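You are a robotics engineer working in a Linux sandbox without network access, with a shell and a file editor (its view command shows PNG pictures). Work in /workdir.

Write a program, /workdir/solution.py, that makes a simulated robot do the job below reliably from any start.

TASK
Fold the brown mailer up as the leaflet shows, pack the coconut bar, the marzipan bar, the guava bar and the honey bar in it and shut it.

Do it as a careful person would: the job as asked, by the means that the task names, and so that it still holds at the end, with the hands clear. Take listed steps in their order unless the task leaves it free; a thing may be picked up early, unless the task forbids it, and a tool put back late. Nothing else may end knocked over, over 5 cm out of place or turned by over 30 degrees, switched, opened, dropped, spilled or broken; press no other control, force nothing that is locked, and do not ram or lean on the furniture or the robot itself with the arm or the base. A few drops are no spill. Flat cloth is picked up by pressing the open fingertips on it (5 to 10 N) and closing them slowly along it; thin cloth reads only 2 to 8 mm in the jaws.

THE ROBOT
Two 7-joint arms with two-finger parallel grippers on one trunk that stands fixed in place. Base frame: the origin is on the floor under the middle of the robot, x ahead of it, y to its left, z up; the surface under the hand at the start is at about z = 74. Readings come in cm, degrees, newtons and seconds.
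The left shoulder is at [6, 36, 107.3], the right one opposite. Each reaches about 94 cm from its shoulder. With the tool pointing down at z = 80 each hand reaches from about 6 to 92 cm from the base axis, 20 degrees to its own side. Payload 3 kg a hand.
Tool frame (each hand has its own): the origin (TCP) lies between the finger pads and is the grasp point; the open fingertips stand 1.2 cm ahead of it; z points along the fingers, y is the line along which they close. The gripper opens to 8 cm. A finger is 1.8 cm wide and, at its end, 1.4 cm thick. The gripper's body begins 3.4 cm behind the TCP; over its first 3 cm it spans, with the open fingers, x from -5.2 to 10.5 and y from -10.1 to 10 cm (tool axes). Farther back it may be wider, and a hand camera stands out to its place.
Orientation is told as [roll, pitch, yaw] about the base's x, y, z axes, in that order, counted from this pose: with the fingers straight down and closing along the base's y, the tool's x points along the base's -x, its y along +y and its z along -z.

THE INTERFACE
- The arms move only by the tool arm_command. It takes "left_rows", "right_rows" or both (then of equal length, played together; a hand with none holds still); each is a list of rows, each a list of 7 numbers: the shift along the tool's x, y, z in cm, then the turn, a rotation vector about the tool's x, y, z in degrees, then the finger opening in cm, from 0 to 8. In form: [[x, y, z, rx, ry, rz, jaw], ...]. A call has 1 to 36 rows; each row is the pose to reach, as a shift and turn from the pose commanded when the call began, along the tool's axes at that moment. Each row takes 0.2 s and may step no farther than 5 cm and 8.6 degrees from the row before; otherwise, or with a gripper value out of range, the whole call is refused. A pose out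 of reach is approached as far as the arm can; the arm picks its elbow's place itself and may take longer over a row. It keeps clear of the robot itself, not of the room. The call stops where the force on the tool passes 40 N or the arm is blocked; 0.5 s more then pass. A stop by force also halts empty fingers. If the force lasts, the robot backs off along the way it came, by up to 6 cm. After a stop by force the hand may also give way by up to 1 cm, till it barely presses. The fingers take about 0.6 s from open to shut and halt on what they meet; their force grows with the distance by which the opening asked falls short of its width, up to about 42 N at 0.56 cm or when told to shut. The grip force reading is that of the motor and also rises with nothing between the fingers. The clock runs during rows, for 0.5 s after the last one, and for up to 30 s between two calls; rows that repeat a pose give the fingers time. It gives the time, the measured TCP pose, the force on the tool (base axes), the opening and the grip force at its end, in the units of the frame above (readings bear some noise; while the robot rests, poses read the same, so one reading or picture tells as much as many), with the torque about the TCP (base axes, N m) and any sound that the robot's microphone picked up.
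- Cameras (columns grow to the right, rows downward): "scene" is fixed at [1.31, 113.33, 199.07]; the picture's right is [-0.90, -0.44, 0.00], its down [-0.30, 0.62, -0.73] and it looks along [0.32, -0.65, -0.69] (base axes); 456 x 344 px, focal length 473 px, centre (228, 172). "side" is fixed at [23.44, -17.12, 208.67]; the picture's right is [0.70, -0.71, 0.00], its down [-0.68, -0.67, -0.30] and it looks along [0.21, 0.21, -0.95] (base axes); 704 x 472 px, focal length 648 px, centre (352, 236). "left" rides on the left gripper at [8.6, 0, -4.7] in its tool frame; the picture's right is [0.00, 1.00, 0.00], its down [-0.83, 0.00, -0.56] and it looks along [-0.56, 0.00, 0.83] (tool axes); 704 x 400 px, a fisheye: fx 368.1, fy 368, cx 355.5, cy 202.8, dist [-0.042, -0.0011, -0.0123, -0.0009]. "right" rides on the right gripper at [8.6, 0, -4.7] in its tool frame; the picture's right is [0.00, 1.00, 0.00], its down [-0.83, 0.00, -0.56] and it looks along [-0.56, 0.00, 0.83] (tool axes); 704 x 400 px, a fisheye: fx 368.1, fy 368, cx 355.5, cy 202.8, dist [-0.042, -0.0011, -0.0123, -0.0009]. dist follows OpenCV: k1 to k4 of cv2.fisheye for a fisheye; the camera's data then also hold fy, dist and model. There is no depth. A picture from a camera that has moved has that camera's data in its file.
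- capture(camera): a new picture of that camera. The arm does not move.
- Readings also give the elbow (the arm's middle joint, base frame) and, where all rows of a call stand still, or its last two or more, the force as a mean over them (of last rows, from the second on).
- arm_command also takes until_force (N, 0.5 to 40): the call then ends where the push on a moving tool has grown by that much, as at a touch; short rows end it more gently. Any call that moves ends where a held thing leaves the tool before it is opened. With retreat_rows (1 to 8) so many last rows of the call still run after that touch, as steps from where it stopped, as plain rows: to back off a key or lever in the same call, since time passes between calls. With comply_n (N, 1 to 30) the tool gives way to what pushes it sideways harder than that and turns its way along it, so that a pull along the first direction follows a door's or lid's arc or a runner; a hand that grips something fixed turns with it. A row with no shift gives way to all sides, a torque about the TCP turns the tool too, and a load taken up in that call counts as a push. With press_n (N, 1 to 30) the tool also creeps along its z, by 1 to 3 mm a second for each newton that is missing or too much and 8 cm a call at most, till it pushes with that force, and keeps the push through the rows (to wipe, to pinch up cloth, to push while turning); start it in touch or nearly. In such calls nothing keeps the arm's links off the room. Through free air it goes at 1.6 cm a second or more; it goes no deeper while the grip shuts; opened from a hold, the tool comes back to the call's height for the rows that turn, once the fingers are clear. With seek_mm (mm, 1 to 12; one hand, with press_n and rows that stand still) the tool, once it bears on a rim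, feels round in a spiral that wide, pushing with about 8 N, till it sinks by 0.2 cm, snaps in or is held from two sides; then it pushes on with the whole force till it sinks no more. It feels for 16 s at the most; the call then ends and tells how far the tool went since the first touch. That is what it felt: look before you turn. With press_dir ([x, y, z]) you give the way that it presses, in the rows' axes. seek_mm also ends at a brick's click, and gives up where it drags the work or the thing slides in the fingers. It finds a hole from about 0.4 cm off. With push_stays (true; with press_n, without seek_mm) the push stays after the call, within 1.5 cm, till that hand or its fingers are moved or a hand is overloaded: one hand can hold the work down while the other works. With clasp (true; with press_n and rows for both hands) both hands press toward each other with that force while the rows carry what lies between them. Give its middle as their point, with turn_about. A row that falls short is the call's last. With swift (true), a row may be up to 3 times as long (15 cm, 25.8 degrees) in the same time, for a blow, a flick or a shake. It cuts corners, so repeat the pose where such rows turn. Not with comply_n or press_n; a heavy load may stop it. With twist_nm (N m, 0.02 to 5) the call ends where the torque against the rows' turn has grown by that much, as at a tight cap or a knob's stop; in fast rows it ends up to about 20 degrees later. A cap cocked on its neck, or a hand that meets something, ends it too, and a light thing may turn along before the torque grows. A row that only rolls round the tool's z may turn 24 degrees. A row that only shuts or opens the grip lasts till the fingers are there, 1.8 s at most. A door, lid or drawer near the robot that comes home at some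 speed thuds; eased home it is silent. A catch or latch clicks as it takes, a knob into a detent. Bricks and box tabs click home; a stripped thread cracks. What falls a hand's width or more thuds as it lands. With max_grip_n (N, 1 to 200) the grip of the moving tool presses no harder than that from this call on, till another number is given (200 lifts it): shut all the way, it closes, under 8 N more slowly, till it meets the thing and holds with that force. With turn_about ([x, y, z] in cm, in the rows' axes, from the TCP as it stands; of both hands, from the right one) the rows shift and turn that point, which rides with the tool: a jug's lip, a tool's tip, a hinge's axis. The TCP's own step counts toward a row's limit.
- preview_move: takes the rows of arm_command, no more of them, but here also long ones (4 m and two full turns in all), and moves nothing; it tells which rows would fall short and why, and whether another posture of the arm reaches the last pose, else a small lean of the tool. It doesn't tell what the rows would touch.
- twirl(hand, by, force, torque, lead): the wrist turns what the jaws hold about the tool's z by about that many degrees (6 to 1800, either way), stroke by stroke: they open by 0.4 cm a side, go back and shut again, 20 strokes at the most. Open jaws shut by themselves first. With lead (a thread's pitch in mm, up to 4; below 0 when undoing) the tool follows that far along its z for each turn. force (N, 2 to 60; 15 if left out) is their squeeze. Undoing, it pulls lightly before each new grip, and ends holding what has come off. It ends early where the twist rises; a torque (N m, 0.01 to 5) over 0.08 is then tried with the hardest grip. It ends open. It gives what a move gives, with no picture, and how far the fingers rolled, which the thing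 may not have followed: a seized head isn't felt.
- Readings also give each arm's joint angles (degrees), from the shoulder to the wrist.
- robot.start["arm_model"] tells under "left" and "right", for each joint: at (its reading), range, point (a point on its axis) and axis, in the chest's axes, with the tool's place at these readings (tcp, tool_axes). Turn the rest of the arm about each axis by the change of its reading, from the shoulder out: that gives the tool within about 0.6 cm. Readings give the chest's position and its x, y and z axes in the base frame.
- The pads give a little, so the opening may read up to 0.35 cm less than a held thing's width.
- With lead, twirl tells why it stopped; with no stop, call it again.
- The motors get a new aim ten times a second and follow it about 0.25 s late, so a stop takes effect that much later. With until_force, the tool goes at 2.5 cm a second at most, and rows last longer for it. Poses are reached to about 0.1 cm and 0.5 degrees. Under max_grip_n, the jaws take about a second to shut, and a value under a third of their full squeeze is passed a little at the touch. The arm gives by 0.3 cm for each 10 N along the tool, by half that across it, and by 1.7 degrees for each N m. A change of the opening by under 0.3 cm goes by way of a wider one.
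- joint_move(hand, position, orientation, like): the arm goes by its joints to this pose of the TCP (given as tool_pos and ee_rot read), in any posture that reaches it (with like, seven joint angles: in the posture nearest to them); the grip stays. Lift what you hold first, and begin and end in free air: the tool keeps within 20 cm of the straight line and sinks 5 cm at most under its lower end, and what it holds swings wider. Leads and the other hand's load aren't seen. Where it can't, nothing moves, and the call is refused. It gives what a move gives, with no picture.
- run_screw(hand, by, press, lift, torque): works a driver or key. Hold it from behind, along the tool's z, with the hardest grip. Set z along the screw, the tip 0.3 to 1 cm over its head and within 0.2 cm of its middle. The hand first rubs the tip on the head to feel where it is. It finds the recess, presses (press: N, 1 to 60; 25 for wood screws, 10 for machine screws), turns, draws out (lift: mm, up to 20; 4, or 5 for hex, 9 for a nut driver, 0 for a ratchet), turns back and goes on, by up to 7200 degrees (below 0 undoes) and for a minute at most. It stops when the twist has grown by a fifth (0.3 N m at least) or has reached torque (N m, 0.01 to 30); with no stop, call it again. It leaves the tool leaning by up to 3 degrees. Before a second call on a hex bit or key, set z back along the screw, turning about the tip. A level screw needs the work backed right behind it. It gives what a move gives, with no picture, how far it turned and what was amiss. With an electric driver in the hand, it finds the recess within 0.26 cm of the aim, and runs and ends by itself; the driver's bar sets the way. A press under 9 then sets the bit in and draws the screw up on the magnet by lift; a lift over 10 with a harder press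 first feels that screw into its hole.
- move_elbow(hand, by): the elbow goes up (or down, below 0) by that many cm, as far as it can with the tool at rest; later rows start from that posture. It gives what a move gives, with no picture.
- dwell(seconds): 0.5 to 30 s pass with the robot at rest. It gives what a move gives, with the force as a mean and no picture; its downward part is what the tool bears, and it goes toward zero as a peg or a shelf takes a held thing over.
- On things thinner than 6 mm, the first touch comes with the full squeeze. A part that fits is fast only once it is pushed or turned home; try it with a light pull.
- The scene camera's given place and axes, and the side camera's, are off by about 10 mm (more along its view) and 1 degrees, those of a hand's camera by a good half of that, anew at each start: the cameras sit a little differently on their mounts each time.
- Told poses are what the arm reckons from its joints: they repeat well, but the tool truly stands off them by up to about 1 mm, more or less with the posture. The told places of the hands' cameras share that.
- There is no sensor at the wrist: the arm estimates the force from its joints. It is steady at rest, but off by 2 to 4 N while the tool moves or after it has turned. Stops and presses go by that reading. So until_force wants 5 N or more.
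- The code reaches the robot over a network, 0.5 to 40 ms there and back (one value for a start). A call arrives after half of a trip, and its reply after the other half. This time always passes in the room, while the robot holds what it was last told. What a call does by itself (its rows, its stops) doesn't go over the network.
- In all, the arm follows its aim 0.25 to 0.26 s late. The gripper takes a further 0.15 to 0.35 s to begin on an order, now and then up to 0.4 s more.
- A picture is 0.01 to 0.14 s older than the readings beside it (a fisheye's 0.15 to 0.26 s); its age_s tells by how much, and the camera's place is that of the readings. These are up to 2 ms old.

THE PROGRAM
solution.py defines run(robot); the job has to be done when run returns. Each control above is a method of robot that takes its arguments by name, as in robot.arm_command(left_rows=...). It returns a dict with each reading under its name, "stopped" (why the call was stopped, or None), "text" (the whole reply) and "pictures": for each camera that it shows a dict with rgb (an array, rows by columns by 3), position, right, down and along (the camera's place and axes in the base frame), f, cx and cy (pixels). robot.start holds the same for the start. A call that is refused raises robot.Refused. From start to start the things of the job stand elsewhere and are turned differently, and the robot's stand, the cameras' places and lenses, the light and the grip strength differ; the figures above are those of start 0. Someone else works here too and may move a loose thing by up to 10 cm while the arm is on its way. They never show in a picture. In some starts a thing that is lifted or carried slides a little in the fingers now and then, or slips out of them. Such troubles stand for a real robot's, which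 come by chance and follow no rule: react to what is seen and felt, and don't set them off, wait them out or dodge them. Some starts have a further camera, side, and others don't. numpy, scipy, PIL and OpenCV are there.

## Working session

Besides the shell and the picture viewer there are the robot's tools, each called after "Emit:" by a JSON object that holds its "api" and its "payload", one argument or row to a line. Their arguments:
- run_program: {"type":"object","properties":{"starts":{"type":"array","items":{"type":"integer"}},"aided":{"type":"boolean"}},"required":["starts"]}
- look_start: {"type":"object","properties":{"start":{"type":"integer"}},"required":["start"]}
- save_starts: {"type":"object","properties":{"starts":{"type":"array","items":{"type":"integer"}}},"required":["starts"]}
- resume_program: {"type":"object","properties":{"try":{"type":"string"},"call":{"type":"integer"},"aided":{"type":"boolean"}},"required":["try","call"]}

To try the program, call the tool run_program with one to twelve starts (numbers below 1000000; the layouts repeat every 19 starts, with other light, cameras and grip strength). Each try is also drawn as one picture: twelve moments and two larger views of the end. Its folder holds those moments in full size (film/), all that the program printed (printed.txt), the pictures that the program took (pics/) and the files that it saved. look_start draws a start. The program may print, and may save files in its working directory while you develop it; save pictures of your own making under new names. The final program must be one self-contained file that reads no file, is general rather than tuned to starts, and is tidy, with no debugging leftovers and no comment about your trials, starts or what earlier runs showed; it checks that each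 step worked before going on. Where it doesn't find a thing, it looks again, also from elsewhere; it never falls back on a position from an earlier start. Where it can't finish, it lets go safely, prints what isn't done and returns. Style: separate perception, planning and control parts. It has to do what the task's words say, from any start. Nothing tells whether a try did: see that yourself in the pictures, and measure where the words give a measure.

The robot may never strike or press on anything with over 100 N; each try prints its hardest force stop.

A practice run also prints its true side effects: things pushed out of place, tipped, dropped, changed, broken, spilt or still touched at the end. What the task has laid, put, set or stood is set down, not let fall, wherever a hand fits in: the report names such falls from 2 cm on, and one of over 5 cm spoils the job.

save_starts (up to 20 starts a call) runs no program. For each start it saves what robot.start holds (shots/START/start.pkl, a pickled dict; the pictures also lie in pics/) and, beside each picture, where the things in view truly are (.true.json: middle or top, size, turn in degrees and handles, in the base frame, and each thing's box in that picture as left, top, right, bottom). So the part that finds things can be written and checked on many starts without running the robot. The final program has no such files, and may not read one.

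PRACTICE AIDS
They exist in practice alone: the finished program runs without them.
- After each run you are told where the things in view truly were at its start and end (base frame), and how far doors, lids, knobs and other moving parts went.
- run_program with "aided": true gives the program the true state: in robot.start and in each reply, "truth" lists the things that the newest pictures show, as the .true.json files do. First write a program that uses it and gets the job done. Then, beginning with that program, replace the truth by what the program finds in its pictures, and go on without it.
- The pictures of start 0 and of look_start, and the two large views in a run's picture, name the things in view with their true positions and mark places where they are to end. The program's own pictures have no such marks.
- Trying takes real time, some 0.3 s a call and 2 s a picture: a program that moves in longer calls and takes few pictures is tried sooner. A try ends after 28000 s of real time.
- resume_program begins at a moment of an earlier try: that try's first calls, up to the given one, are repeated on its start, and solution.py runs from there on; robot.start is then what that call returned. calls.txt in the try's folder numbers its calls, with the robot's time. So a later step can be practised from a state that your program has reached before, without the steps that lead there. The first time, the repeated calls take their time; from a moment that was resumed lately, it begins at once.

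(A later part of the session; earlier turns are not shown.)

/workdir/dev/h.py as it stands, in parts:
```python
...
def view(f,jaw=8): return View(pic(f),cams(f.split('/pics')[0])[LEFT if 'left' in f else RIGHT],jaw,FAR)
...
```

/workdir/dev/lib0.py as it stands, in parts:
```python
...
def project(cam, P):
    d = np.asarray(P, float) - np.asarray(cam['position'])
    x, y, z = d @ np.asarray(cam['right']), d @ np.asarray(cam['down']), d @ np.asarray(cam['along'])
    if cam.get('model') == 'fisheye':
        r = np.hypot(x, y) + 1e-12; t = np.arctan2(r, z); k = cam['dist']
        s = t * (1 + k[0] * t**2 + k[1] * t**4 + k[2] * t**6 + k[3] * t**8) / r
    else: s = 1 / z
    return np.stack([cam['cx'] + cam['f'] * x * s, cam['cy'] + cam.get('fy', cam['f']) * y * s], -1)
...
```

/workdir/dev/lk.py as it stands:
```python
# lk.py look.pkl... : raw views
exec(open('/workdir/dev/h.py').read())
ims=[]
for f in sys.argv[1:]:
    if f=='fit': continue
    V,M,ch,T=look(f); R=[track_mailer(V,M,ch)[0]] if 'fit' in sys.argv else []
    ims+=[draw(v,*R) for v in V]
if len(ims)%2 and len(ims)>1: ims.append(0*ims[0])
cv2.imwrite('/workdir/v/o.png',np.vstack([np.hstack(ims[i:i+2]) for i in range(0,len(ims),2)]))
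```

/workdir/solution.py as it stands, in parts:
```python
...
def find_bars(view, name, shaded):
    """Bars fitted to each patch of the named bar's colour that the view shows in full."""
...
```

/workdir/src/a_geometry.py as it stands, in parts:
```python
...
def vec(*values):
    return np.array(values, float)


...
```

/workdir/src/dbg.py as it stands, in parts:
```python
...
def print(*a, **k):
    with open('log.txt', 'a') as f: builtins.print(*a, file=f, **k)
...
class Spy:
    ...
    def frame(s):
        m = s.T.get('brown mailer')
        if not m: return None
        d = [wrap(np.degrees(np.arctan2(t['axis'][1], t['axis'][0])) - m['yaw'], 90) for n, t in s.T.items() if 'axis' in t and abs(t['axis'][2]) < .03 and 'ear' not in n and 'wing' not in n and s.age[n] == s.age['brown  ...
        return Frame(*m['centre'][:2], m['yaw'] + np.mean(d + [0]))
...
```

View /workdir/v/o.png

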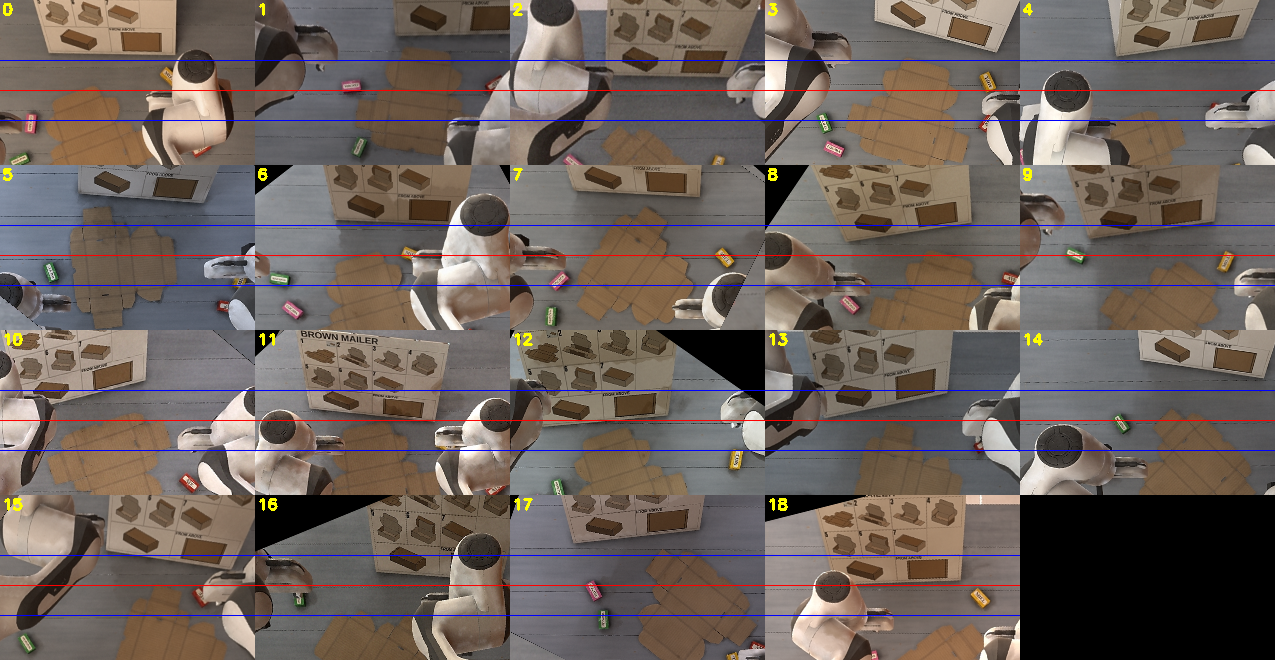

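```bash
cd /workdir; awk '/^== 15 /,/^== 16 /' runs/065_start87/log.txt | cut -c1-130 | head -50; awk '/^== 17 /,/^== 18 /' runs/065_start83/log.txt | cut -c1-130 | head -48
```

```text
== 15 fold the tuck flap call 354 t=686
    .355/0 l[-1,1,1]j8.00 r[1,-2,-1]j7.96 [0.0,-0.0,-0.1]  
  look 358 q=0.87 0s moved [-0.0,-0.0,0.1] err [-0.0,0.0,0.1]
    .359/0 l[0,0,2]j3.00 r[1,-2,-1]j7.96 [0.0,-0.0,-0.1]  
    .362/0 l[0,1,3]j3.00 r[1,-3,-1]j7.96 [0.0,-0.0,-0.1]  
    .363/0 l[1,1,1]j0.27 r[2,-2,-2]j7.96 [-0.0,0.1,-0.1] z0.1 
    .364/0 l[-1,-1,7]j0.27 r[1,-2,-2]j7.96 [-0.0,0.1,-0.1]  
    .365/0 l[0,2,5]j0.27 r[0,-3,-2]j7.96 [-0.0,0.1,-0.1] z0.1 
    .366/1 l[-3,-4,8]j0.31 r[4,1,12]j8.00 [0.2,-0.3,-2.5]  L=13 T=97
    .367/2 l[1,4,6]j0.27 r[1,-3,-1]j7.96 [0.1,0.1,-0.7]  L=1 B=86
    .368/0 l[0,1,10]j0.27 r[2,-1,-1]j7.96 [0.1,0.1,-0.1]  
  look 369 q=0.71 0s moved [0.0,0.1,-0.4] err [-0.1,0.0,-0.2] T=1(97)
Could not fold the tuck flap: the fold did not stay
    .370/0 l[0,1,3]j2.77 r[3,-1,-2]j7.96 [0.1,-0.0,0.2]  
    .371/0 l[1,3,2]j2.77 r[0,-2,-2]j7.96 [0.1,-0.0,0.2]  T=48
    .372/0 l[-1,2,2]j8.00 r[1,-2,-1]j7.96 [0.1,-0.0,0.2]  
  look 375 q=0.84 0s moved [0.0,0.0,0.4] err [-0.1,0.1,0.1] T=1(48)
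    .376/0 l[1,2,2]j2.96 r[2,-3,-1]j7.96 [0.1,-0.1,-0.1]  L=-0 T=45
    .379/0 l[1,2,4]j2.96 r[2,-1,-1]j7.96 [0.1,-0.1,-0.1]  
    .380/0 l[2,2,3]j0.27 r[1,-1,-1]j7.96 [0.0,0.0,-0.1] z0.1 
    .381/0 l[2,2,7]j0.27 r[1,-1,0]j7.96 [0.0,0.0,-0.1]  
    .382/0 l[1,2,9]j0.27 r[1,-3,-2]j7.96 [0.0,0.0,-0.1] z0.1 
    .383/1 l[-3,0,8]j0.31 r[2,-4,9]j7.96 [0.0,0.0,-0.7]  L=8 T=99
    .384/2 l[1,4,7]j0.27 r[0,-4,-1]j7.96 [0.0,0.0,-0.1]  L=-1
    .385/0 l[0,3,7]j0.27 r[0,-1,-1]j7.96 [0.0,0.0,-0.1]  
  look 387 q=0.69 1s moved [0.1,0.0,-0.2] err [0.0,-0.0,-0.1] T=0(99)
Could not fold the tuck flap: the fold did not stay
    .388/0 l[0,3,2]j2.77 r[-1,-2,-1]j7.96 [-0.0,0.0,0.1]  
    .389/0 l[-1,1,4]j2.77 r[0,-1,-2]j7.96 [-0.0,0.0,0.1]  T=51
    .390/0 l[0,1,0]j8.00 r[0,0,-1]j7.96 [-0.0,0.0,0.1]  
  look 392 q=0.84 0s moved [-0.0,0.1,0.1] err [0.0,0.0,0.0] T=1(51)
    .393/0 l[0,2,3]j2.96 r[1,-2,-1]j7.96 [-0.0,-0.0,-0.0]  
    .396/0 l[-1,2,5]j2.96 r[2,-1,-1]j7.96 [-0.0,-0.0,-0.0]  
    .397/0 l[0,2,4]j0.27 r[2,-1,-1]j7.96 [-0.0,-0.0,-0.0] z0.1 
    .398/0 l[-1,1,9]j0.27 r[2,-1,-1]j7.96 [-0.0,-0.0,-0.0]  
    .399/0 l[0,0,10]j0.27 r[1,-3,-1]j7.96 [-0.0,0.1,-0.0]  
    .400/1 l[-2,1,7]j0.31 r[2,-3,9]j8.00 [-0.0,-0.0,-0.6]  L=7 T=100
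    .401/2 l[0,2,7]j0.27 r[-1,-3,-2]j7.96 [0.1,0.1,-0.0]  L=-1
    .402/0 l[0,2,7]j0.27 r[0,-1,0]j7.96 [0.1,-0.0,-0.0]  
  look 403 q=0.72 0s moved [0.0,0.0,0.1] err [-0.1,0.0,0.1] T=51(100)
== 16 fold the right wing call 403 t=770
== 17 fold the left wing call 336 t=612
    .337/0 l[1,1,-5]j2.98 r[0,2,0]j8.00 [0.0,-0.1,0.4]  F=87
    .338/1 l[2,0,-3]j2.98 r[0,1,-1]j8.00 [0.1,0.0,-0.2]  
    .339/0 l[1,0,-3]j2.98 r[0,-1,-2]j3.50 [0.1,0.0,-0.2]  T=42 L=-1 F=84
    .342/0 l[1,1,-3]j2.98 r[2,1,-1]j3.50 [0.1,0.0,-0.2]  
    .343/0 l[1,1,-2]j2.98 r[1,0,0]j0.28 [0.0,0.1,0.3] z0.1 
    .344/0 l[1,1,-2]j2.98 r[2,-1,3]j0.28 [0.0,0.1,0.3]  
    .345/0 l[4,1,-3]j0.00 r[1,-1,8]j0.28 [0.1,0.1,0.3]  
    .346/1 l[1,-2,-3]j4.98 r[3,0,4]j0.28 [0.1,0.2,0.3]  lw=56
    .347/2 l[3,1,-4]j4.25 r[3,-2,10]j0.28 [0.1,0.2,-0.7]  lw=100 T=35
    .348/0 l[1,0,-3]j8.00 r[3,0,9]j0.28 [0.1,0.2,-0.7]  lw=67
    .349/1 l[1,0,-3]j8.00 r[2,0,9]j0.28 [0.1,0.2,-0.7]  B=84
Could not fold the left wing: the wing was not pinched to the lid
    .350/0 l[1,0,-3]j8.00 r[1,0,0]j2.78 [0.1,0.2,-0.7]  
    .351/0 l[3,1,-4]j8.00 r[0,-1,-2]j2.78 [0.1,0.2,-0.7]  
    .352/0 l[3,0,-2]j8.00 r[2,0,0]j3.48 [0.1,0.2,-0.7]  
    .355/0 l[1,1,-4]j8.00 r[1,2,-1]j7.98 [0.1,0.2,-0.7]  lw=61
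  look 358 q=0.88 0s moved [0.1,0.3,-0.8] err [-0.0,0.0,-0.1] lw=1(61)
    .359/0 l[1,0,-3]j8.00 r[2,0,-1]j3.47 [0.0,-0.0,0.1]  
    .360/0 l[0,-1,-3]j8.00 r[1,0,-2]j3.47 [0.0,-0.0,0.1]  
    .361/0 l[1,-1,-3]j8.00 r[1,0,-1]j0.28 [0.0,0.1,0.1] z0.1 
    .362/0 l[1,-1,-3]j8.00 r[3,-2,6]j0.28 [0.0,0.1,0.1]  
    .363/0 l[2,2,-4]j0.00 r[2,-3,7]j0.28 [0.0,0.1,0.1]  
    .364/1 l[0,0,-2]j5.04 r[1,-1,7]j0.28 [0.0,0.2,-0.0]  
    .365/2 l[1,3,-4]j4.30 r[1,0,7]j0.28 [0.1,0.3,-0.5] z0.1 lw=93 L=-3
    .366/0 l[3,1,-3]j7.99 r[1,0,6]j0.28 [0.1,0.3,-0.5]  lw=69
    .367/1 l[1,0,-3]j7.99 r[1,-1,6]j0.28 [0.0,0.3,-0.5]  L=-1
Could not fold the left wing: the wing was not pinched to the lid
    .368/0 l[1,0,-3]j7.99 r[1,-1,-1]j2.78 [0.0,0.2,-0.5]  
    .369/0 l[2,1,-2]j7.99 r[-1,0,-2]j2.78 [0.0,0.2,-0.5]  
    .370/0 l[3,1,-4]j7.99 r[1,0,-1]j3.48 [0.0,0.2,-0.5]  
    .373/0 l[0,0,-2]j7.99 r[0,-1,-1]j7.97 [0.0,0.2,-0.5]  lw=61
  look 375 q=0.87 0s moved [0.1,0.2,-0.8] err [0.1,0.1,-0.3] lw=1(61)
    .376/0 l[1,0,-3]j7.99 r[1,0,0]j3.48 [-0.1,-0.1,0.3]  
    .377/0 l[1,-1,-2]j7.99 r[0,1,-1]j3.48 [-0.1,-0.1,0.3]  
    .378/0 l[1,-1,-2]j7.99 r[-1,-1,1]j0.28 [0.0,0.2,0.3] z0.1 
    .379/0 l[1,0,-2]j7.99 r[2,-2,9]j0.28 [0.0,0.2,0.3]  
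    .380/0 l[3,0,-5]j0.00 r[2,-1,6]j0.28 [0.0,0.2,0.3]  
    .381/1 l[3,0,-3]j5.03 r[1,0,5]j0.28 [0.0,0.2,0.3]  lw=65
    .382/2 l[1,5,0]j0.67 r[3,0,9]j0.28 [0.0,0.2,-0.4]  lw=172 L=4
    .383/0 l[2,2,-2]j7.98 r[3,0,8]j0.28 [0.0,0.2,-0.4]  lw=101 L=0
    .384/1 l[3,1,-3]j7.98 r[4,-1,9]j0.28 [0.0,0.2,-0.4]  B=88
    .385/0 l[1,0,-3]j7.98 r[2,1,4]j0.28 [0.0,0.2,0.3]  
  look 386 q=0.98 0s moved [0.2,0.2,0.0] err [0.1,0.1,-0.2] lw=95(101)
== 18 shut the lid call 386 t=718
```

```bash
cd /workdir && cat src/b_perception.py && python3 dev/lk.py fit runs/065_start87/look369.pkl runs/065_start87/look375.pkl
```

```text
# ----------------------------------------------------------------------------
# Perception
# ----------------------------------------------------------------------------

# Tints are (log red/green, log green/blue), counted from the grey of the table.
CARD_TINT = vec(0.22, 0.32)
BAR_TINTS = {"coconut": vec(0.55, -0.18), "marzipan": vec(-0.3, 0.45),
             "guava": vec(0.9, 0.25), "honey": vec(0.24, 1.0)}
MOUNT_SPREAD = vec(0.5, 0.5, 1.0, 0.6, 0.6, 0.6)
# Blocks round a hand's fingers, body, camera and wrist: their spans along the tool's axes.
HAND_BLOCKS = (((-1.2, 1.2), (-2.8, 2.8), (-3.4, TIP)), ((-3, 3), (-10.4, 10.4), (-11, -3.2)),
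               ((-5.4, 10.8), (-3, 3), (-11, -3.2)), ((-5.5, 5.5), (-5.5, 5.5), (-28, -10)))


def grid(xs, ys, z=TABLE_Z):
    return np.stack(np.meshgrid(xs, ys, [z], indexing="ij"), axis=-1)[:, :, 0]


class Camera:
    """What is learnt about a hand camera: its mounting error and how it sees the table."""

    def __init__(self):
        self.mount = np.zeros(6)
        self.grey = None


class View:
    """One picture from a hand camera, sorted by colour, without its own fingers and the other hand."""

    def __init__(self, picture, camera, jaw, other_hand):
        self.picture, self.camera = picture, camera
        level = np.log(cv2.GaussianBlur(np.asarray(picture["rgb"], np.float32), (0, 0), 0.8) + 2)
        self.lit = level.max(axis=2) > np.median(level) - 1.0
        height, width = self.lit.shape
        row, column = np.mgrid[:height, :width]
        off = np.abs(column - picture["cx"])
        fingers = (row > 0.78 * height) & (off > 0.025 * (jaw - 2) * width)
        self.usable = ~fingers & ~self._covered_by(other_hand) & (np.hypot(off, row - picture["cy"]) < 0.5 * width)
        chroma = level[..., :2] - level[..., 1:]
        if camera.grey is None:
            camera.grey = self._table_chroma(chroma)
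        self.tint = chroma - camera.grey
        self.brown = np.clip(self.tint.sum(axis=2) / CARD_TINT.sum(), -0.1, 1.1)
        self.smooth = cv2.GaussianBlur(self.tint, (0, 0), 1.2)
        self.card = np.linalg.norm(self.smooth - CARD_TINT, axis=2) < 0.13
        self.grey = np.linalg.norm(self.smooth, axis=2) < 0.1

    def _covered_by(self, hand):
        mask = np.zeros(self.lit.shape, np.uint8)
        for spans in HAND_BLOCKS:
            corners = hand.pos + vec(*itertools.product(*spans)) @ hand.rot.T
            cv2.fillConvexPoly(mask, cv2.convexHull(self.project(corners).astype(np.int32)), 1)
        return mask > 0

    def _table_chroma(self, chroma):
        """The table is the least warm of the large things in front of the robot."""
        pixels = self.project(grid(np.arange(45, 63), np.arange(-45, 46)).reshape(-1, 3))
        seen = np.column_stack([self.sample(chroma[..., i], pixels) for i in range(2)])
        seen = seen[np.isfinite(seen[:, 0])]
        warmth = seen.sum(axis=1)
        return np.median(seen[warmth < np.percentile(warmth, 10) + 0.2], axis=0)

    def place(self):
        axes = np.column_stack([self.picture[key] for key in ("right", "down", "along")])
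        mount = self.camera.mount
        return vec(*self.picture["position"]) + axes @ mount[:3], axes @ turn(*mount[3:])

    def _bend(self, angle):
        return angle * np.polyval([*self.picture["dist"][::-1], 1], angle ** 2)

    def project(self, points):
        origin, axes = self.place()
        x, y, z = np.moveaxis((points - origin) @ axes, -1, 0)
        radius = np.hypot(x, y) + 1e-9
        angle = np.minimum(np.arctan2(radius, z), 1.3)
        scale = self._bend(angle) / radius
        return np.stack([self.picture["cx"] + self.picture["f"] * x * scale,
                         self.picture["cy"] + self.picture["fy"] * y * scale], axis=-1)

    def cast(self, pixels, z):
        """Where the pixels' rays meet the level `z`."""
        origin, axes = self.place()
        flat = (pixels - vec(self.picture["cx"], self.picture["cy"])) / (self.picture["f"], self.picture["fy"])
        radius = np.linalg.norm(flat, axis=1, keepdims=True) + 1e-9
        angles = np.linspace(0, 1.3, 200)
        angle = np.interp(radius, self._bend(angles), angles)
        rays = np.hstack([flat / radius * np.sin(angle), np.cos(angle)]) @ axes.T
        return origin[:2] + rays[:, :2] * (z - origin[2]) / np.minimum(rays[:, 2:], -0.05)

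    def wrapper(self, name, shaded):
        """The pixels of this bar's colour, with adjoining ones of its hue that a sheen has paled."""
        tints = vec(BAR_TINTS[name], *BAR_TINTS.values(), 1.1 * CARD_TINT)
        squares = (tints ** 2).sum(axis=1)
        nearness = self.tint @ tints.T - squares / 2
        full = (nearness[..., 0] >= nearness.max(axis=2)) & (nearness[..., 0] > 0)
        depth = self.smooth @ tints.T / np.sqrt(squares)
        pale = ndimage.binary_opening((depth[..., 0] >= depth.max(axis=2)) & (depth[..., 0] > 0.13), iterations=3)
        pixels = ndimage.binary_propagation(full, mask=full | pale)
        return ndimage.binary_opening(pixels & self.lit) if shaded else pixels

    def sample(self, image, pixels, unseen=np.nan, order=1):
        where = [pixels[..., 1], pixels[..., 0]]
        values = ndimage.map_coordinates(image.astype(np.float32), where, order=order)
        return np.where(ndimage.map_coordinates(self.usable, where, order=0), values, unseen)

    def silhouette(self, mailer):
        mask = np.zeros(self.lit.shape, np.uint8)
        for outline in np.split(self.project(mailer.rims()[0]), RIM_ENDS):
            cv2.fillPoly(mask, [outline.round().astype(np.int32)], 1)
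        return mask


def search_mailer(views, mailer, reach, swing):
    """The rough pose, within `reach` and `swing` of the given one, that lies best on card."""
    points = mailer.frame.local(mailer.rims()[0][::8])
    shifts = grid(*[np.arange(-r, r + 1, 2.0) for r in reach], 0).reshape(-1, 3)
    nearness = [np.exp(-ndimage.distance_transform_edt(~ndimage.binary_opening(view.card, iterations=3)) / 8)
                for view in views]
    best = (-1, None)
    for yaw in mailer.frame.yaw + np.arange(-swing, swing + 1, 7.5):
        world = Frame(*mailer.frame.xy, yaw).world(points) + shifts[:, None]
        scores = sum(view.sample(near, view.project(world), 0.5, 0).mean(axis=1)
                     for view, near in zip(views, nearness))
        if scores.max() > best[0]:
            best = scores.max(), Frame(*mailer.frame.xy + shifts[scores.argmax(), :2], yaw)
    return mailer.placed(best[1])


Edges = namedtuple("Edges", "index face normal pixel expected")


def find_edges(view, mailer, reach):
    """For rim points on the mailer's silhouette, where the card ends in the picture."""
    points, directions, faces = mailer.rims()
    pixels = view.project(points)
    along = view.project(points + 0.1 * directions) - pixels
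    normal = along[:, ::-1] * (1, -1) / (np.linalg.norm(along, axis=1, keepdims=True) + 1e-9)
    beyond = view.project(points + 0.1 * np.cross(directions, faces)) - pixels
    normal *= np.sign((beyond * normal).sum(axis=1, keepdims=True))
    across = view.project(points + HALF_CARD * faces) - pixels
    face = np.sign((across * normal).sum(axis=1, keepdims=True))
    pixels = pixels + face * across

    def profile(image, offsets, starts=0):
        return view.sample(image, pixels[:, None] + (starts + offsets)[..., None] * normal[:, None])

    cover = profile(view.silhouette(mailer), vec(-8, -5, 2, 5, 8))
    on_outline = (np.abs(cover - (1, 1, 0, 0, 0)) < 0.5).all(axis=1)
    offsets = np.arange(-reach, reach + 1.0)
    inside = sum(profile(view.brown, offsets - gap) for gap in (2, 4, 6)) / 3
    outside = sum(profile(view.brown, offsets + gap) for gap in (2, 4, 6)) / 3
    drop = np.where((inside > 0.7) & (inside - outside > 0.4), inside - outside, 0)
    rough = offsets[(drop * (1 - 0.2 * np.abs(offsets) / reach)).argmax(axis=1)][:, None]
    close = profile(view.brown, np.arange(-5.5, 6), rough)
    high, low = close[:, :2].mean(axis=1), close[:, -2:].mean(axis=1)
    exact = rough[:, 0] - 4 + (close[:, 2:-2].sum(axis=1) - 8 * low) / np.maximum(high - low, 0.1)
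    index = np.flatnonzero(on_outline & (drop.max(axis=1) > 0) & (high - low > 0.4) & np.isfinite(exact))
    found = pixels + exact[:, None] * normal
    return Edges(index, face[index], normal[index], found[index], on_outline.sum())


def fit_mailer(views, guess, loose=(), calibrate=False):
    """Fit the mailer's outline to the views; returns it and the share of outline matched.

    `loose` gives the creases to fit too, each with how uncertain it is. With `calibrate`
    the cameras' mounting errors are fitted as well, and kept.
    """
    loose = dict(loose)
    cameras = list(dict.fromkeys(view.camera for view in views)) if calibrate else []
    spread = np.concatenate([[5, 5, 20], list(loose.values()), *[MOUNT_SPREAD] * len(cameras)])

    def build(values):
        for camera, mount in zip(cameras, values[3 + len(loose):].reshape(-1, 6)):
            camera.mount = mount
        folds = {name: guess.folds[name] + change for name, change in zip(loose, values[3:])}
        return guess.folded(folds).placed(guess.frame.moved(*values[:3]))

    def misses(values):
        points, _, faces = build(values).rims()
        return np.concatenate([
            ((view.project(points[e.index] + HALF_CARD * e.face * faces[e.index]) - e.pixel)
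             * e.normal).sum(axis=1) for view, e in zip(views, edges)])

    def residuals(values):
        miss = misses(values) / tolerance
        return np.r_[tolerance * np.sign(miss) * np.sqrt(np.log1p(miss ** 2)), 2 * values / spread]

    values = np.zeros(len(spread))
    for reach, tolerance in ((24, 6.0), (14, 3.0), (8, 1.5), (5, 1.0)):
        edges = [find_edges(view, build(values), reach) for view in views]
        values = least_squares(residuals, values, x_scale=spread, max_nfev=8).x
    matched = (np.abs(misses(values)) < 3).sum()
    return build(values), matched / max(sum(e.expected for e in edges), 40)


def search_fold(views, mailer, name):
    """The mailer with this crease at the angle whose silhouette covers card rather than table."""
    angles = vec(mailer.folds[name], *range(0, 111, 5))
    scores = -5 * np.abs(angles - angles[0])
    for view in views:
        masks = np.array([view.silhouette(mailer.folded({name: angle})) > 0 for angle in angles])
        telling = view.usable & ~ndimage.binary_dilation(masks.all(axis=0), iterations=6)
        scores += [int(view.card[mask].sum()) - int(view.grey[mask].sum()) for mask in masks & telling]
    return mailer.folded({name: angles[scores.argmax()]})


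def track_mailer(views, mailer, changed):
    """Fit the mailer near where it was, or else further off; the `changed` creases are sought first."""
    best = (mailer, 0)
    for lost in (False, True):
        guess = search_mailer(views, mailer, (12, 12), 60) if lost else mailer
        for name in changed:
            guess = search_fold(views, guess, name)
        loose = {name: 6 if name in changed else 2.5 for name in guess.folds}
        best = max(best, fit_mailer(views, guess, loose), key=lambda fit: fit[1])
        if best[1] > 0.7:
            break
    return best


def find_table(views):
    """The frame on the table's front edge, straight ahead of the robot."""
    xs, ys = np.arange(17, 60, 0.25), np.arange(-40, 41, 1.0)
    best = (-1, None)
    for angle in np.arange(-8, 8.1, 0.5):
        points = Frame(0, 0, angle).world(grid(xs, ys, 0))
        step = 0
        for view in views:
            grey = np.cumsum(view.sample(view.grey - 0.5, view.project(points), 0), axis=0)
            step += np.maximum(grey[18:] - grey[6:-12] - 2 * (grey[6:-12] - grey[:-18]) - 6, 0).sum(axis=1)
        if step.max() > best[0]:
            best = step.max(), Frame(0, 0, angle).moved(xs[6 + step.argmax()], 0, FACING)
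    return best[1] if best[0] > 100 else None


Bar = namedtuple("Bar", "frame size misfit")
BEARINGS = unit(np.arange(0, 360, 10))


def fit_block(outline, eye, shaded):
    """The bar whose silhouette, cast from `eye` on the level of a bar's top, is `outline`.

    It may lie flat or on its side; of one in the shade of the box only the top shows.
    """
    def misses(values, size, levels):
        corners = Frame(*values[:3]).world(list(itertools.product(*np.outer(size[:2], (-0.5, 0.5)), levels)))
        cast = eye[:2] + (corners - eye)[:, :2] * (TABLE_Z + BAR[2] - eye[2]) / (corners - eye)[:, 2:]
        return np.r_[(cast @ BEARINGS).max(axis=0) + values[3] - (outline @ BEARINGS).max(axis=0), 3 * values[3]]

    flat, on_side = vec(*BAR), vec(BAR[0], BAR[2], BAR[1])
    shapes = [(flat, (0, flat[2]), 1), (on_side, (0, on_side[2]), 1.5)]
    if shaded:
        shapes.append((flat, [flat[2] + 2 * HALF_CARD], 1))
    found = []
    for (size, levels, doubt), yaw in itertools.product(shapes, (0, 60, 120)):
        fit = least_squares(misses, [*outline.mean(axis=0), yaw, 0], args=(size, levels),
                            x_scale=[1, 1, 20, 1], max_nfev=12)
        found.append(Bar(Frame(*fit.x[:3]), size, doubt * np.sqrt(np.mean(fit.fun ** 2))))
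    return min(found, key=lambda bar: bar.misfit)


def find_bars(view, name, shaded):
    """Bars fitted to each patch of the named bar's colour that the view shows in full."""
    labels, _ = ndimage.label(view.wrapper(name, shaded))
    cut_off = np.unique(labels[ndimage.binary_dilation(~view.usable, iterations=4, border_value=1)])
    areas = np.bincount(labels.ravel())
    blobs = [(view.cast(np.argwhere(labels == label)[:, ::-1], TABLE_Z + BAR[2]), label in cut_off)
             for label in np.argsort(-areas[1:])[:8] + 1 if areas[label] > 40]
    found = []
    for seed, _ in blobs[:4]:
        parts = [blob for blob in blobs if np.linalg.norm(blob[0].mean(axis=0) - seed.mean(axis=0)) < 4]
        if not any(cut for _, cut in parts):
            outline = cv2.convexHull(np.concatenate([part for part, _ in parts]).astype(np.float32))
            found.append(fit_block(outline[:, 0].astype(float), view.place()[0], shaded))
    return found


def find_bar(views, name, shaded):
    """The best sighting of a bar; in the box or next to it (`shaded`) a rougher one will do."""
    found = [bar for view in views for bar in find_bars(view, name, shaded) if bar.misfit < (0.5 if shaded else 0.27)]
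    return min(found, key=lambda bar: bar.misfit, default=None)
```

View /workdir/v/o.png

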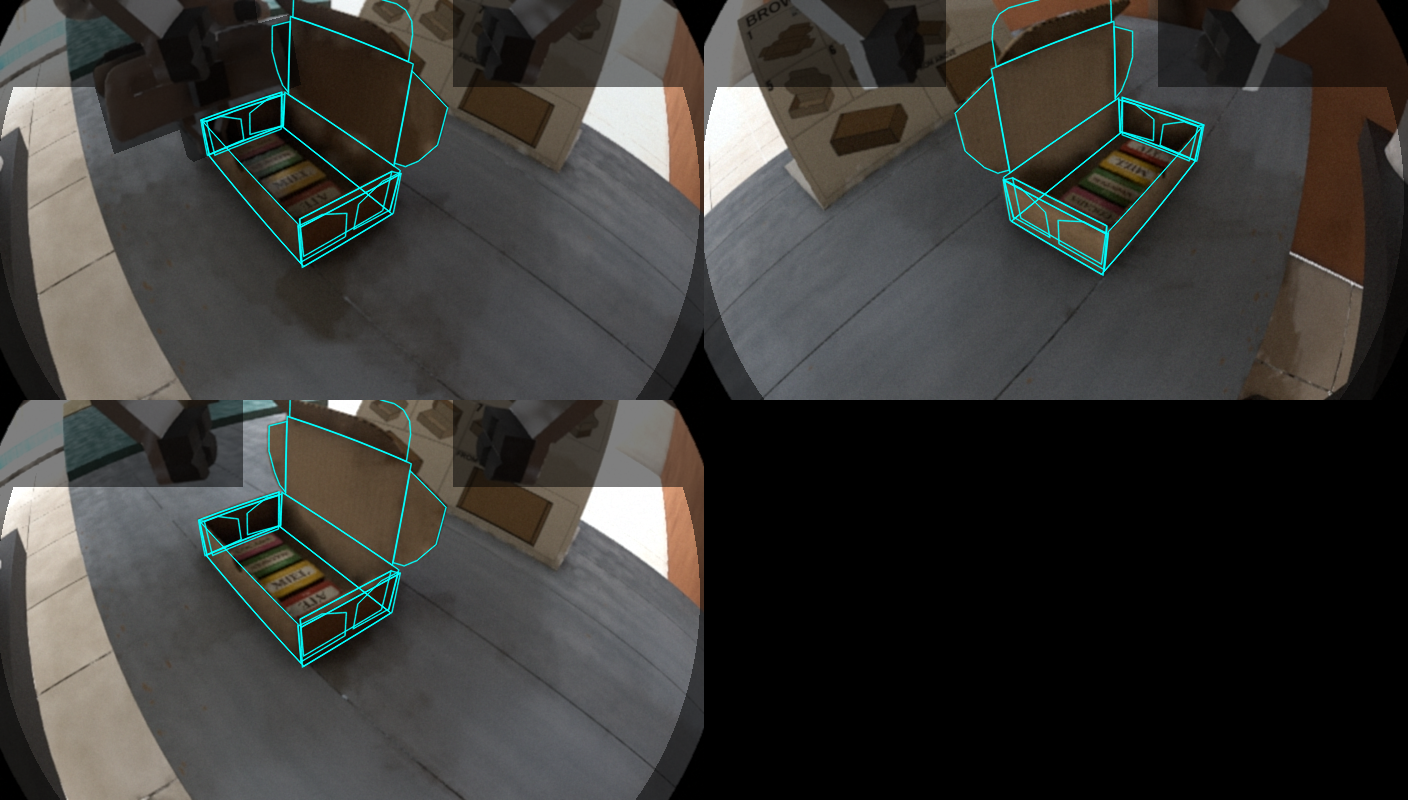

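```bash
cd /workdir && for d in runs/06[45]_start*; do awk '/^== 15 /,/^== 16 /' $d/log.txt | grep -B1 -A1 -m1 "/1 .* T=" | sed -E 's/.* r(\[[^]]*\]).*/\1/' | tr '\n' ' '; grep -A14 '^== 16 ' $d/log.txt | grep -o ' T=[0-9]*' | head -1; done;  awk '/^== 18 /,0' runs/065_start81/log.txt | cut -c1-150;  awk '/^== 18 /,0' runs/065_start84/log.txt | grep -E "look|Could"
```

```text
[-2,1,0] [3,5,16] [-2,1,2]  T=43
[-4,5,2] [1,7,15] [-3,4,2]  T=43
[2,1,-1] [2,1,12] [0,0,1]  T=43
[0,-3,2] [6,-2,12] [-1,-4,1]  T=43
[1,1,2] [4,2,15] [1,0,3]  T=44
[4,3,0] [7,5,12] [3,3,1]  T=42
[-2,0,-2] [4,3,13] [-1,-1,-2]  T=44
[-2,1,0] [5,1,16] [-1,2,0]  T=41
[0,3,-1] [6,3,14] [0,1,-1]  T=31
[0,-3,-2] [4,1,12] [1,-3,-1]  T=50
== 18 shut the lid call 356 t=663
    .357/0 l[-1,1,-3]j7.99 r[1,0,3]j3.48 [-0.1,-0.1,-0.3]  
    .358/1 l[-1,0,-3]j7.99 r[1,-1,3]j3.48 [-0.1,-0.1,-0.3]  
    .359/0 l[-2,0,-3]j7.99 r[1,0,2]j7.97 [-0.1,-0.1,-0.3]  
  look 361 q=0.97 0s moved [-0.2,-0.0,-0.1] err [-0.0,0.0,0.2] L=-2(-0)
    .362/0 l[-2,-1,-4]j4.30 r[0,-1,4]j7.97 [0.0,-0.0,-0.2]  
    .363/1 l[-2,0,-3]j4.30 r[1,-1,5]j7.97 [0.0,-0.0,-0.2]  
    .364/2 l[-3,1,-1]j4.30 r[1,1,4]j7.97 [-0.0,0.4,-0.2]  T=64 L=50 B=92
    .365/3 l[-1,-1,-1]j4.32 r[1,0,4]j7.97 [-0.0,0.5,-0.7]  
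    .366/4 l[-2,0,-1]j4.32 r[1,1,5]j7.97 [-0.0,0.5,-0.7]  
    .367/5 l[-3,-7,-2]j4.42 r[1,6,4]j7.97 [-0.0,0.8,-0.7]  T=96 L=76
    .368/6 l[-2,0,-5]j5.18 r[2,1,5]j7.97 [-0.0,0.5,-0.2]  
    .369/7 l[-2,0,-5]j5.18 r[2,0,3]j7.97 [-0.0,0.5,-0.2]  
    .370/8 l[-3,1,-4]j7.97 r[2,1,3]j7.97 [-0.1,-0.0,0.9]  
    .371/9 l[-3,-1,2]j7.97 r[1,1,4]j7.97 [-0.1,-0.0,0.9]  T=92 L=86
    .372/10 l[-3,1,-4]j7.97 r[1,1,2]j7.97 [-0.1,-0.0,0.9]  
    .373/0 l[-2,0,-3]j7.97 r[0,-1,3]j7.97 [-0.1,-0.0,0.9]  
  look 375 q=0.88 0s moved [-0.1,-0.1,0.6] err [0.0,-0.1,-0.3] L=44(86) T=37(92)
Could not shut the lid: the fold did not stay
    .376/0 l[-2,1,-3]j7.97 r[0,-1,3]j7.97 [-0.0,0.1,0.3]  
    .377/0 l[-2,0,-3]j7.97 r[2,0,3]j7.97 [-0.0,0.1,0.3]  
    .378/0 l[-2,0,-4]j7.97 r[0,1,2]j7.97 [-0.0,0.1,0.3]  
  look 380 q=0.89 0s moved [0.1,-0.0,0.0] err [0.1,-0.1,-0.3] L=46(86) T=37(92)
    .381/0 l[-3,-1,-3]j4.32 r[2,1,4]j7.97 [-0.1,0.1,0.3]  
    .382/1 l[-2,1,-2]j4.32 r[2,1,3]j7.97 [-0.1,0.1,0.3]  
    .383/2 l[-2,1,-4]j4.32 r[2,1,4]j7.97 [-0.1,0.1,0.3]  
    .384/3 l[-2,0,-2]j4.32 r[2,0,4]j7.97 [-0.1,0.1,0.3]  
    .385/4 l[-3,-1,-3]j4.32 r[0,1,5]j7.97 [-0.1,0.1,0.3]  
    .386/5 l[-3,1,0]j4.30 r[1,0,4]j7.97 [-0.1,0.1,0.3]  
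    .387/6 l[-3,0,-4]j5.21 r[2,0,4]j7.97 [-0.1,0.1,0.3]  L=88
    .388/7 l[-1,0,-4]j5.21 r[1,-1,4]j7.97 [-0.1,0.1,0.3]  
    .389/8 l[-3,0,-4]j7.99 r[0,-1,2]j7.97 [-0.1,0.1,0.3]  
    .390/9 l[-3,0,-1]j7.99 r[0,-1,3]j7.97 [-0.1,0.1,0.3]  
    .391/10 l[-2,1,-4]j7.99 r[1,-1,3]j7.97 [-0.1,0.1,0.3]  
    .392/0 l[-1,0,-3]j7.99 r[3,1,3]j7.97 [-0.1,0.1,0.3]  
  look 395 q=0.79 0s moved [-0.0,0.0,0.1] err [0.1,-0.1,-0.2] L=68(88) T=37(90)
    .396/0 l[0,0,-2]j7.99 r[1,0,2]j7.97 [-0.1,0.1,0.2]  
    .397/1 l[-2,-1,9]j7.99 r[1,-1,3]j7.97 [0.0,0.1,0.2]  T=88 L=91
    .398/0 l[0,2,0]j7.99 r[0,-2,2]j7.97 [0.0,0.1,0.2]  
    .399/0 l[-2,1,-1]j7.99 r[2,-2,2]j7.97 [0.0,0.1,0.2]  
  look 401 q=0.99 0s moved [0.0,0.1,0.1] err [0.0,-0.0,-0.1] L=90(91)
== end call 401 t 751.6
  folds T=88 rw=101 L=91 rfe=89 lw=92 F=84 rbe=89 B=91 ro=89 rt=91 ri=88 lfe=89 lo=89 lt=89 li=90 lbe=89
  look 376 q=0.95 0s moved [-0.1,0.0,-0.1] err [0.1,0.1,0.1] L=-2(-0)
  look 390 q=0.89 0s moved [0.2,0.1,0.5] err [0.0,-0.0,-0.1] L=43(87) T=35(91)
Could not shut the lid: the fold did not stay
  look 395 q=0.90 0s moved [0.0,0.0,0.0] err [0.0,-0.0,-0.1] L=44(87) T=35(91)
  look 409 q=0.76 0s moved [-0.0,-0.1,0.2] err [-0.0,-0.1,0.2] L=69(88) T=35(90)
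  look 416 q=1.00 0s moved [0.1,0.1,-0.2] err [0.0,0.0,-0.0] L=90(91)
```

```bash
cd /workdir && cat dev/bv.py; ls runs/065_start90/pics/*.png | head -30 | xargs -n1 basename | tr '\n' ' '
```

```text
# bv.py pic... : bars found, zoomed on the picture's middle
exec(open('/workdir/dev/h.py').read())
ims=[]
for f in sys.argv[1:]:
    v=view(f); im=np.ascontiguousarray(v.picture['rgb'][...,::-1]); im=np.clip(im*1.4,0,255).astype(np.uint8)
    for n in BAR_TINTS:
        m=v.wrapper(n,True); im[m&~ndimage.binary_erosion(m)]=255
        b=find_bar([v],n,True)
        if b:
            print(f[-13:],n,b.frame.xy,round(b.frame.yaw),b.size,round(b.misfit,2))
            cv2.polylines(im,[(v.project(b.frame.world(b.size*[[-.5,-.5,1],[.5,-.5,1],[.5,.5,1],[-.5,.5,1]]))*8).astype(np.int32)],True,(255,255,0),1,cv2.LINE_AA,3)
    ims.append(im[::-1,::-1])
if len(ims)%2 and len(ims)>1: ims.append(0*ims[0])
cv2.imwrite('/workdir/v/o.png',np.vstack([np.hstack(ims[i:i+2]) for i in range(0,len(ims),2)]))
000_left.png 000_right.png 000_scene.png 000_side.png 002_left.png 003_right.png 006_left.png 007_right.png 009_left.png 010_right.png 013_left.png 014_right.png 016_left.png 017_right.png 020_left.png 021_right.png 023_left.png 024_right.png 027_left.png 028_right.png 030_left.png 031_right.png 037_left.png 038_right.png 040_left.png 041_right.png 044_left.png 045_right.png 048_left.png 049_right.png 
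```

```bash
cd /workdir && cat dev/h.py; P=runs/065_start90/pics; python3 dev/bv.py $P/003_right.png $P/007_right.png $P/021_right.png $P/024_right.png
```

```text
import pickle,time,sys,json,glob,os
for f in 'a_geometry','b_perception','c_planning','d_control': exec(open(f'/workdir/src/{f}.py').read())
np.set_printoptions(precision=2,suppress=True,linewidth=200)
FAR=Pose(vec(0,0,5000),np.eye(3),0)
def pic(f):
    d=json.load(open(f[:-4]+'.json')); d={k:np.array(v) if isinstance(v,list) else v for k,v in d.items()}; d['rgb']=cv2.imread(f)[...,::-1]; return d
def cams(run):
    f=sorted(glob.glob(run+'/state*.pkl'))[0]; out={}
    for s,(m,g) in pickle.load(open(f,'rb'))[2]['cams'].items(): c=Camera(); c.mount,c.grey=m,g; out[s]=c
    return out
def view(f,jaw=8): return View(pic(f),cams(f.split('/pics')[0])[LEFT if 'left' in f else RIGHT],jaw,FAR)
def look(f):
    vs,fr,folds,changed,F,fo=pickle.load(open(f,'rb')); V=[]
    for p,m,g,*u in vs:
        c=Camera(); c.mount,c.grey=m,g; V.append(View({**p,'rgb':cv2.imdecode(p['rgb'],1)},c,8,FAR))
        if u: V[-1].usable=np.unpackbits(u[0]).reshape(400,704)>0
    return V,Mailer(Frame(*fr),folds),changed,F and Mailer(Frame(*F),fo)
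def draw(v,*Ms):
    im=np.ascontiguousarray(v.picture['rgb'][...,::-1])
    im[~v.usable]=im[~v.usable]//2
    for M,c in zip(Ms,((255,255,0),(0,255,0))):
        for o in np.split(v.project(M.rims()[0]),RIM_ENDS): cv2.polylines(im,[(o*8).round().astype(np.int32)],True,c,1,cv2.LINE_AA,3)
    return im[::-1,::-1]Traceback (most recent call last):
  File "/workdir/dev/bv.py", line 5, in <module>
    v=view(f); im=np.ascontiguousarray(v.picture['rgb'][...,::-1]); im=np.clip(im*1.4,0,255).astype(np.uint8)
  File "<string>", line 11, in view
  File "<string>", line 8, in cams
IndexError: list index out of range
```

View /workdir/v/o.png

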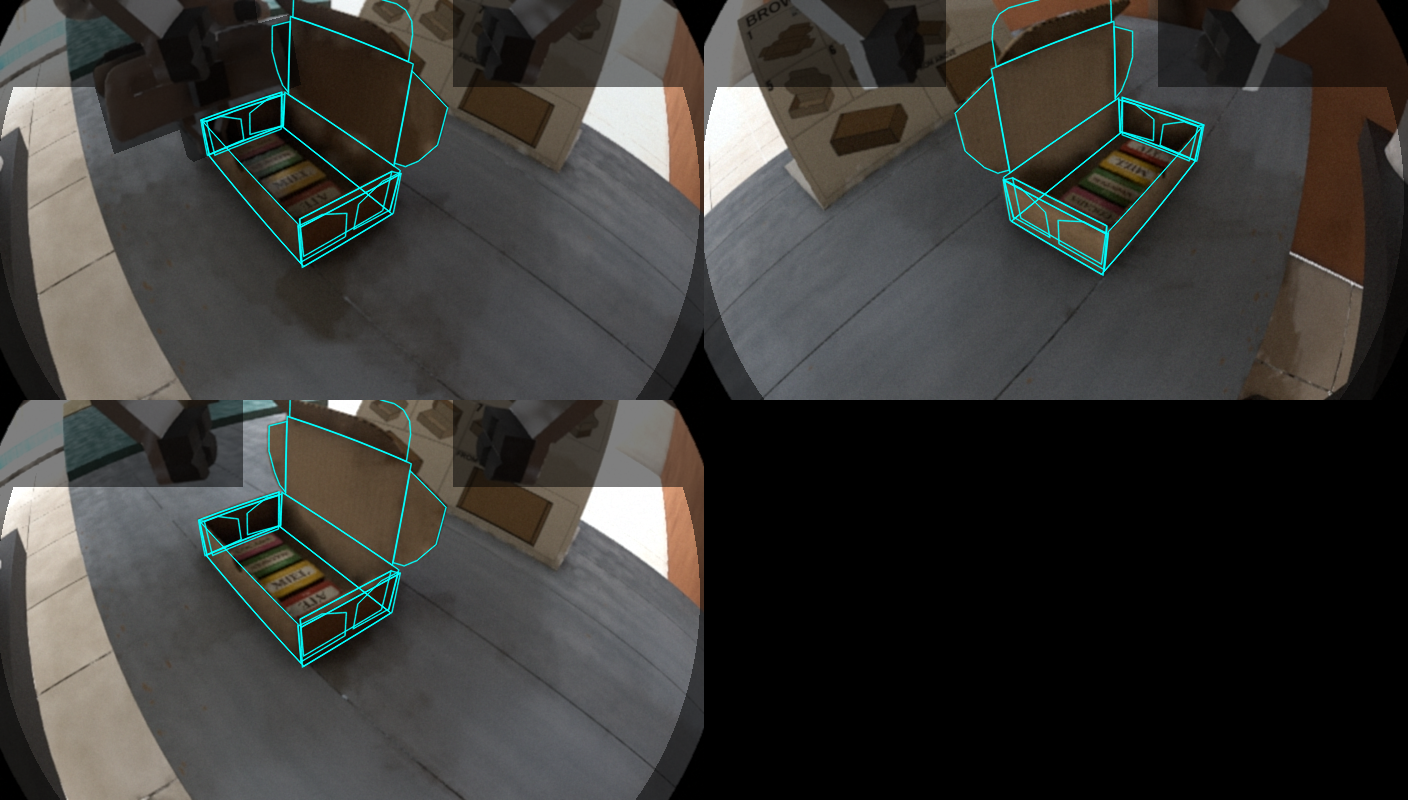

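```bash
cd /workdir && sed -i 's|^def cams(run):|FRESH={LEFT:Camera(),RIGHT:Camera()}\ndef cams(run):\n    if not glob.glob(run+"/state*.pkl"): return FRESH|' dev/h.py; P=runs/065_start90/pics; python3 dev/bv.py $P/003_right.png $P/007_right.png && python3 - <<'EOF'
exec(open('/workdir/dev/h.py').read())
for f in sorted(glob.glob('runs/065_start90/pics/*right.png'))[1:10]:
    v=view(f); print(f[-13:], v.project(vec(77.8,-46.9,75)), [(b.frame.xy,round(b.misfit,2)) for b in find_bars(v,'honey',False)])
EOF
```

```text
003_right.png coconut [52.6  10.75] 112 [6.  3.2 1.7] 0.08
003_right.png guava [ 56.93 -51.02] 5 [6.  3.2 1.7] 0.09
007_right.png coconut [52.73 12.  ] 113 [6.  3.2 1.7] 0.11
007_right.png marzipan [68.76  8.57] 34 [6.  3.2 1.7] 0.1
003_right.png [191.04 376.97] []
007_right.png [124.27 -79.65] []
010_right.png [ 79.45 -58.07] []
014_right.png [189.54 376.09] []
017_right.png [122.31 -79.4 ] []
021_right.png [249.51 422.23] []
024_right.png [71.81 -5.38] []
028_right.png [139.99 337.95] []
031_right.png [ 173.19 -140.91] []
```

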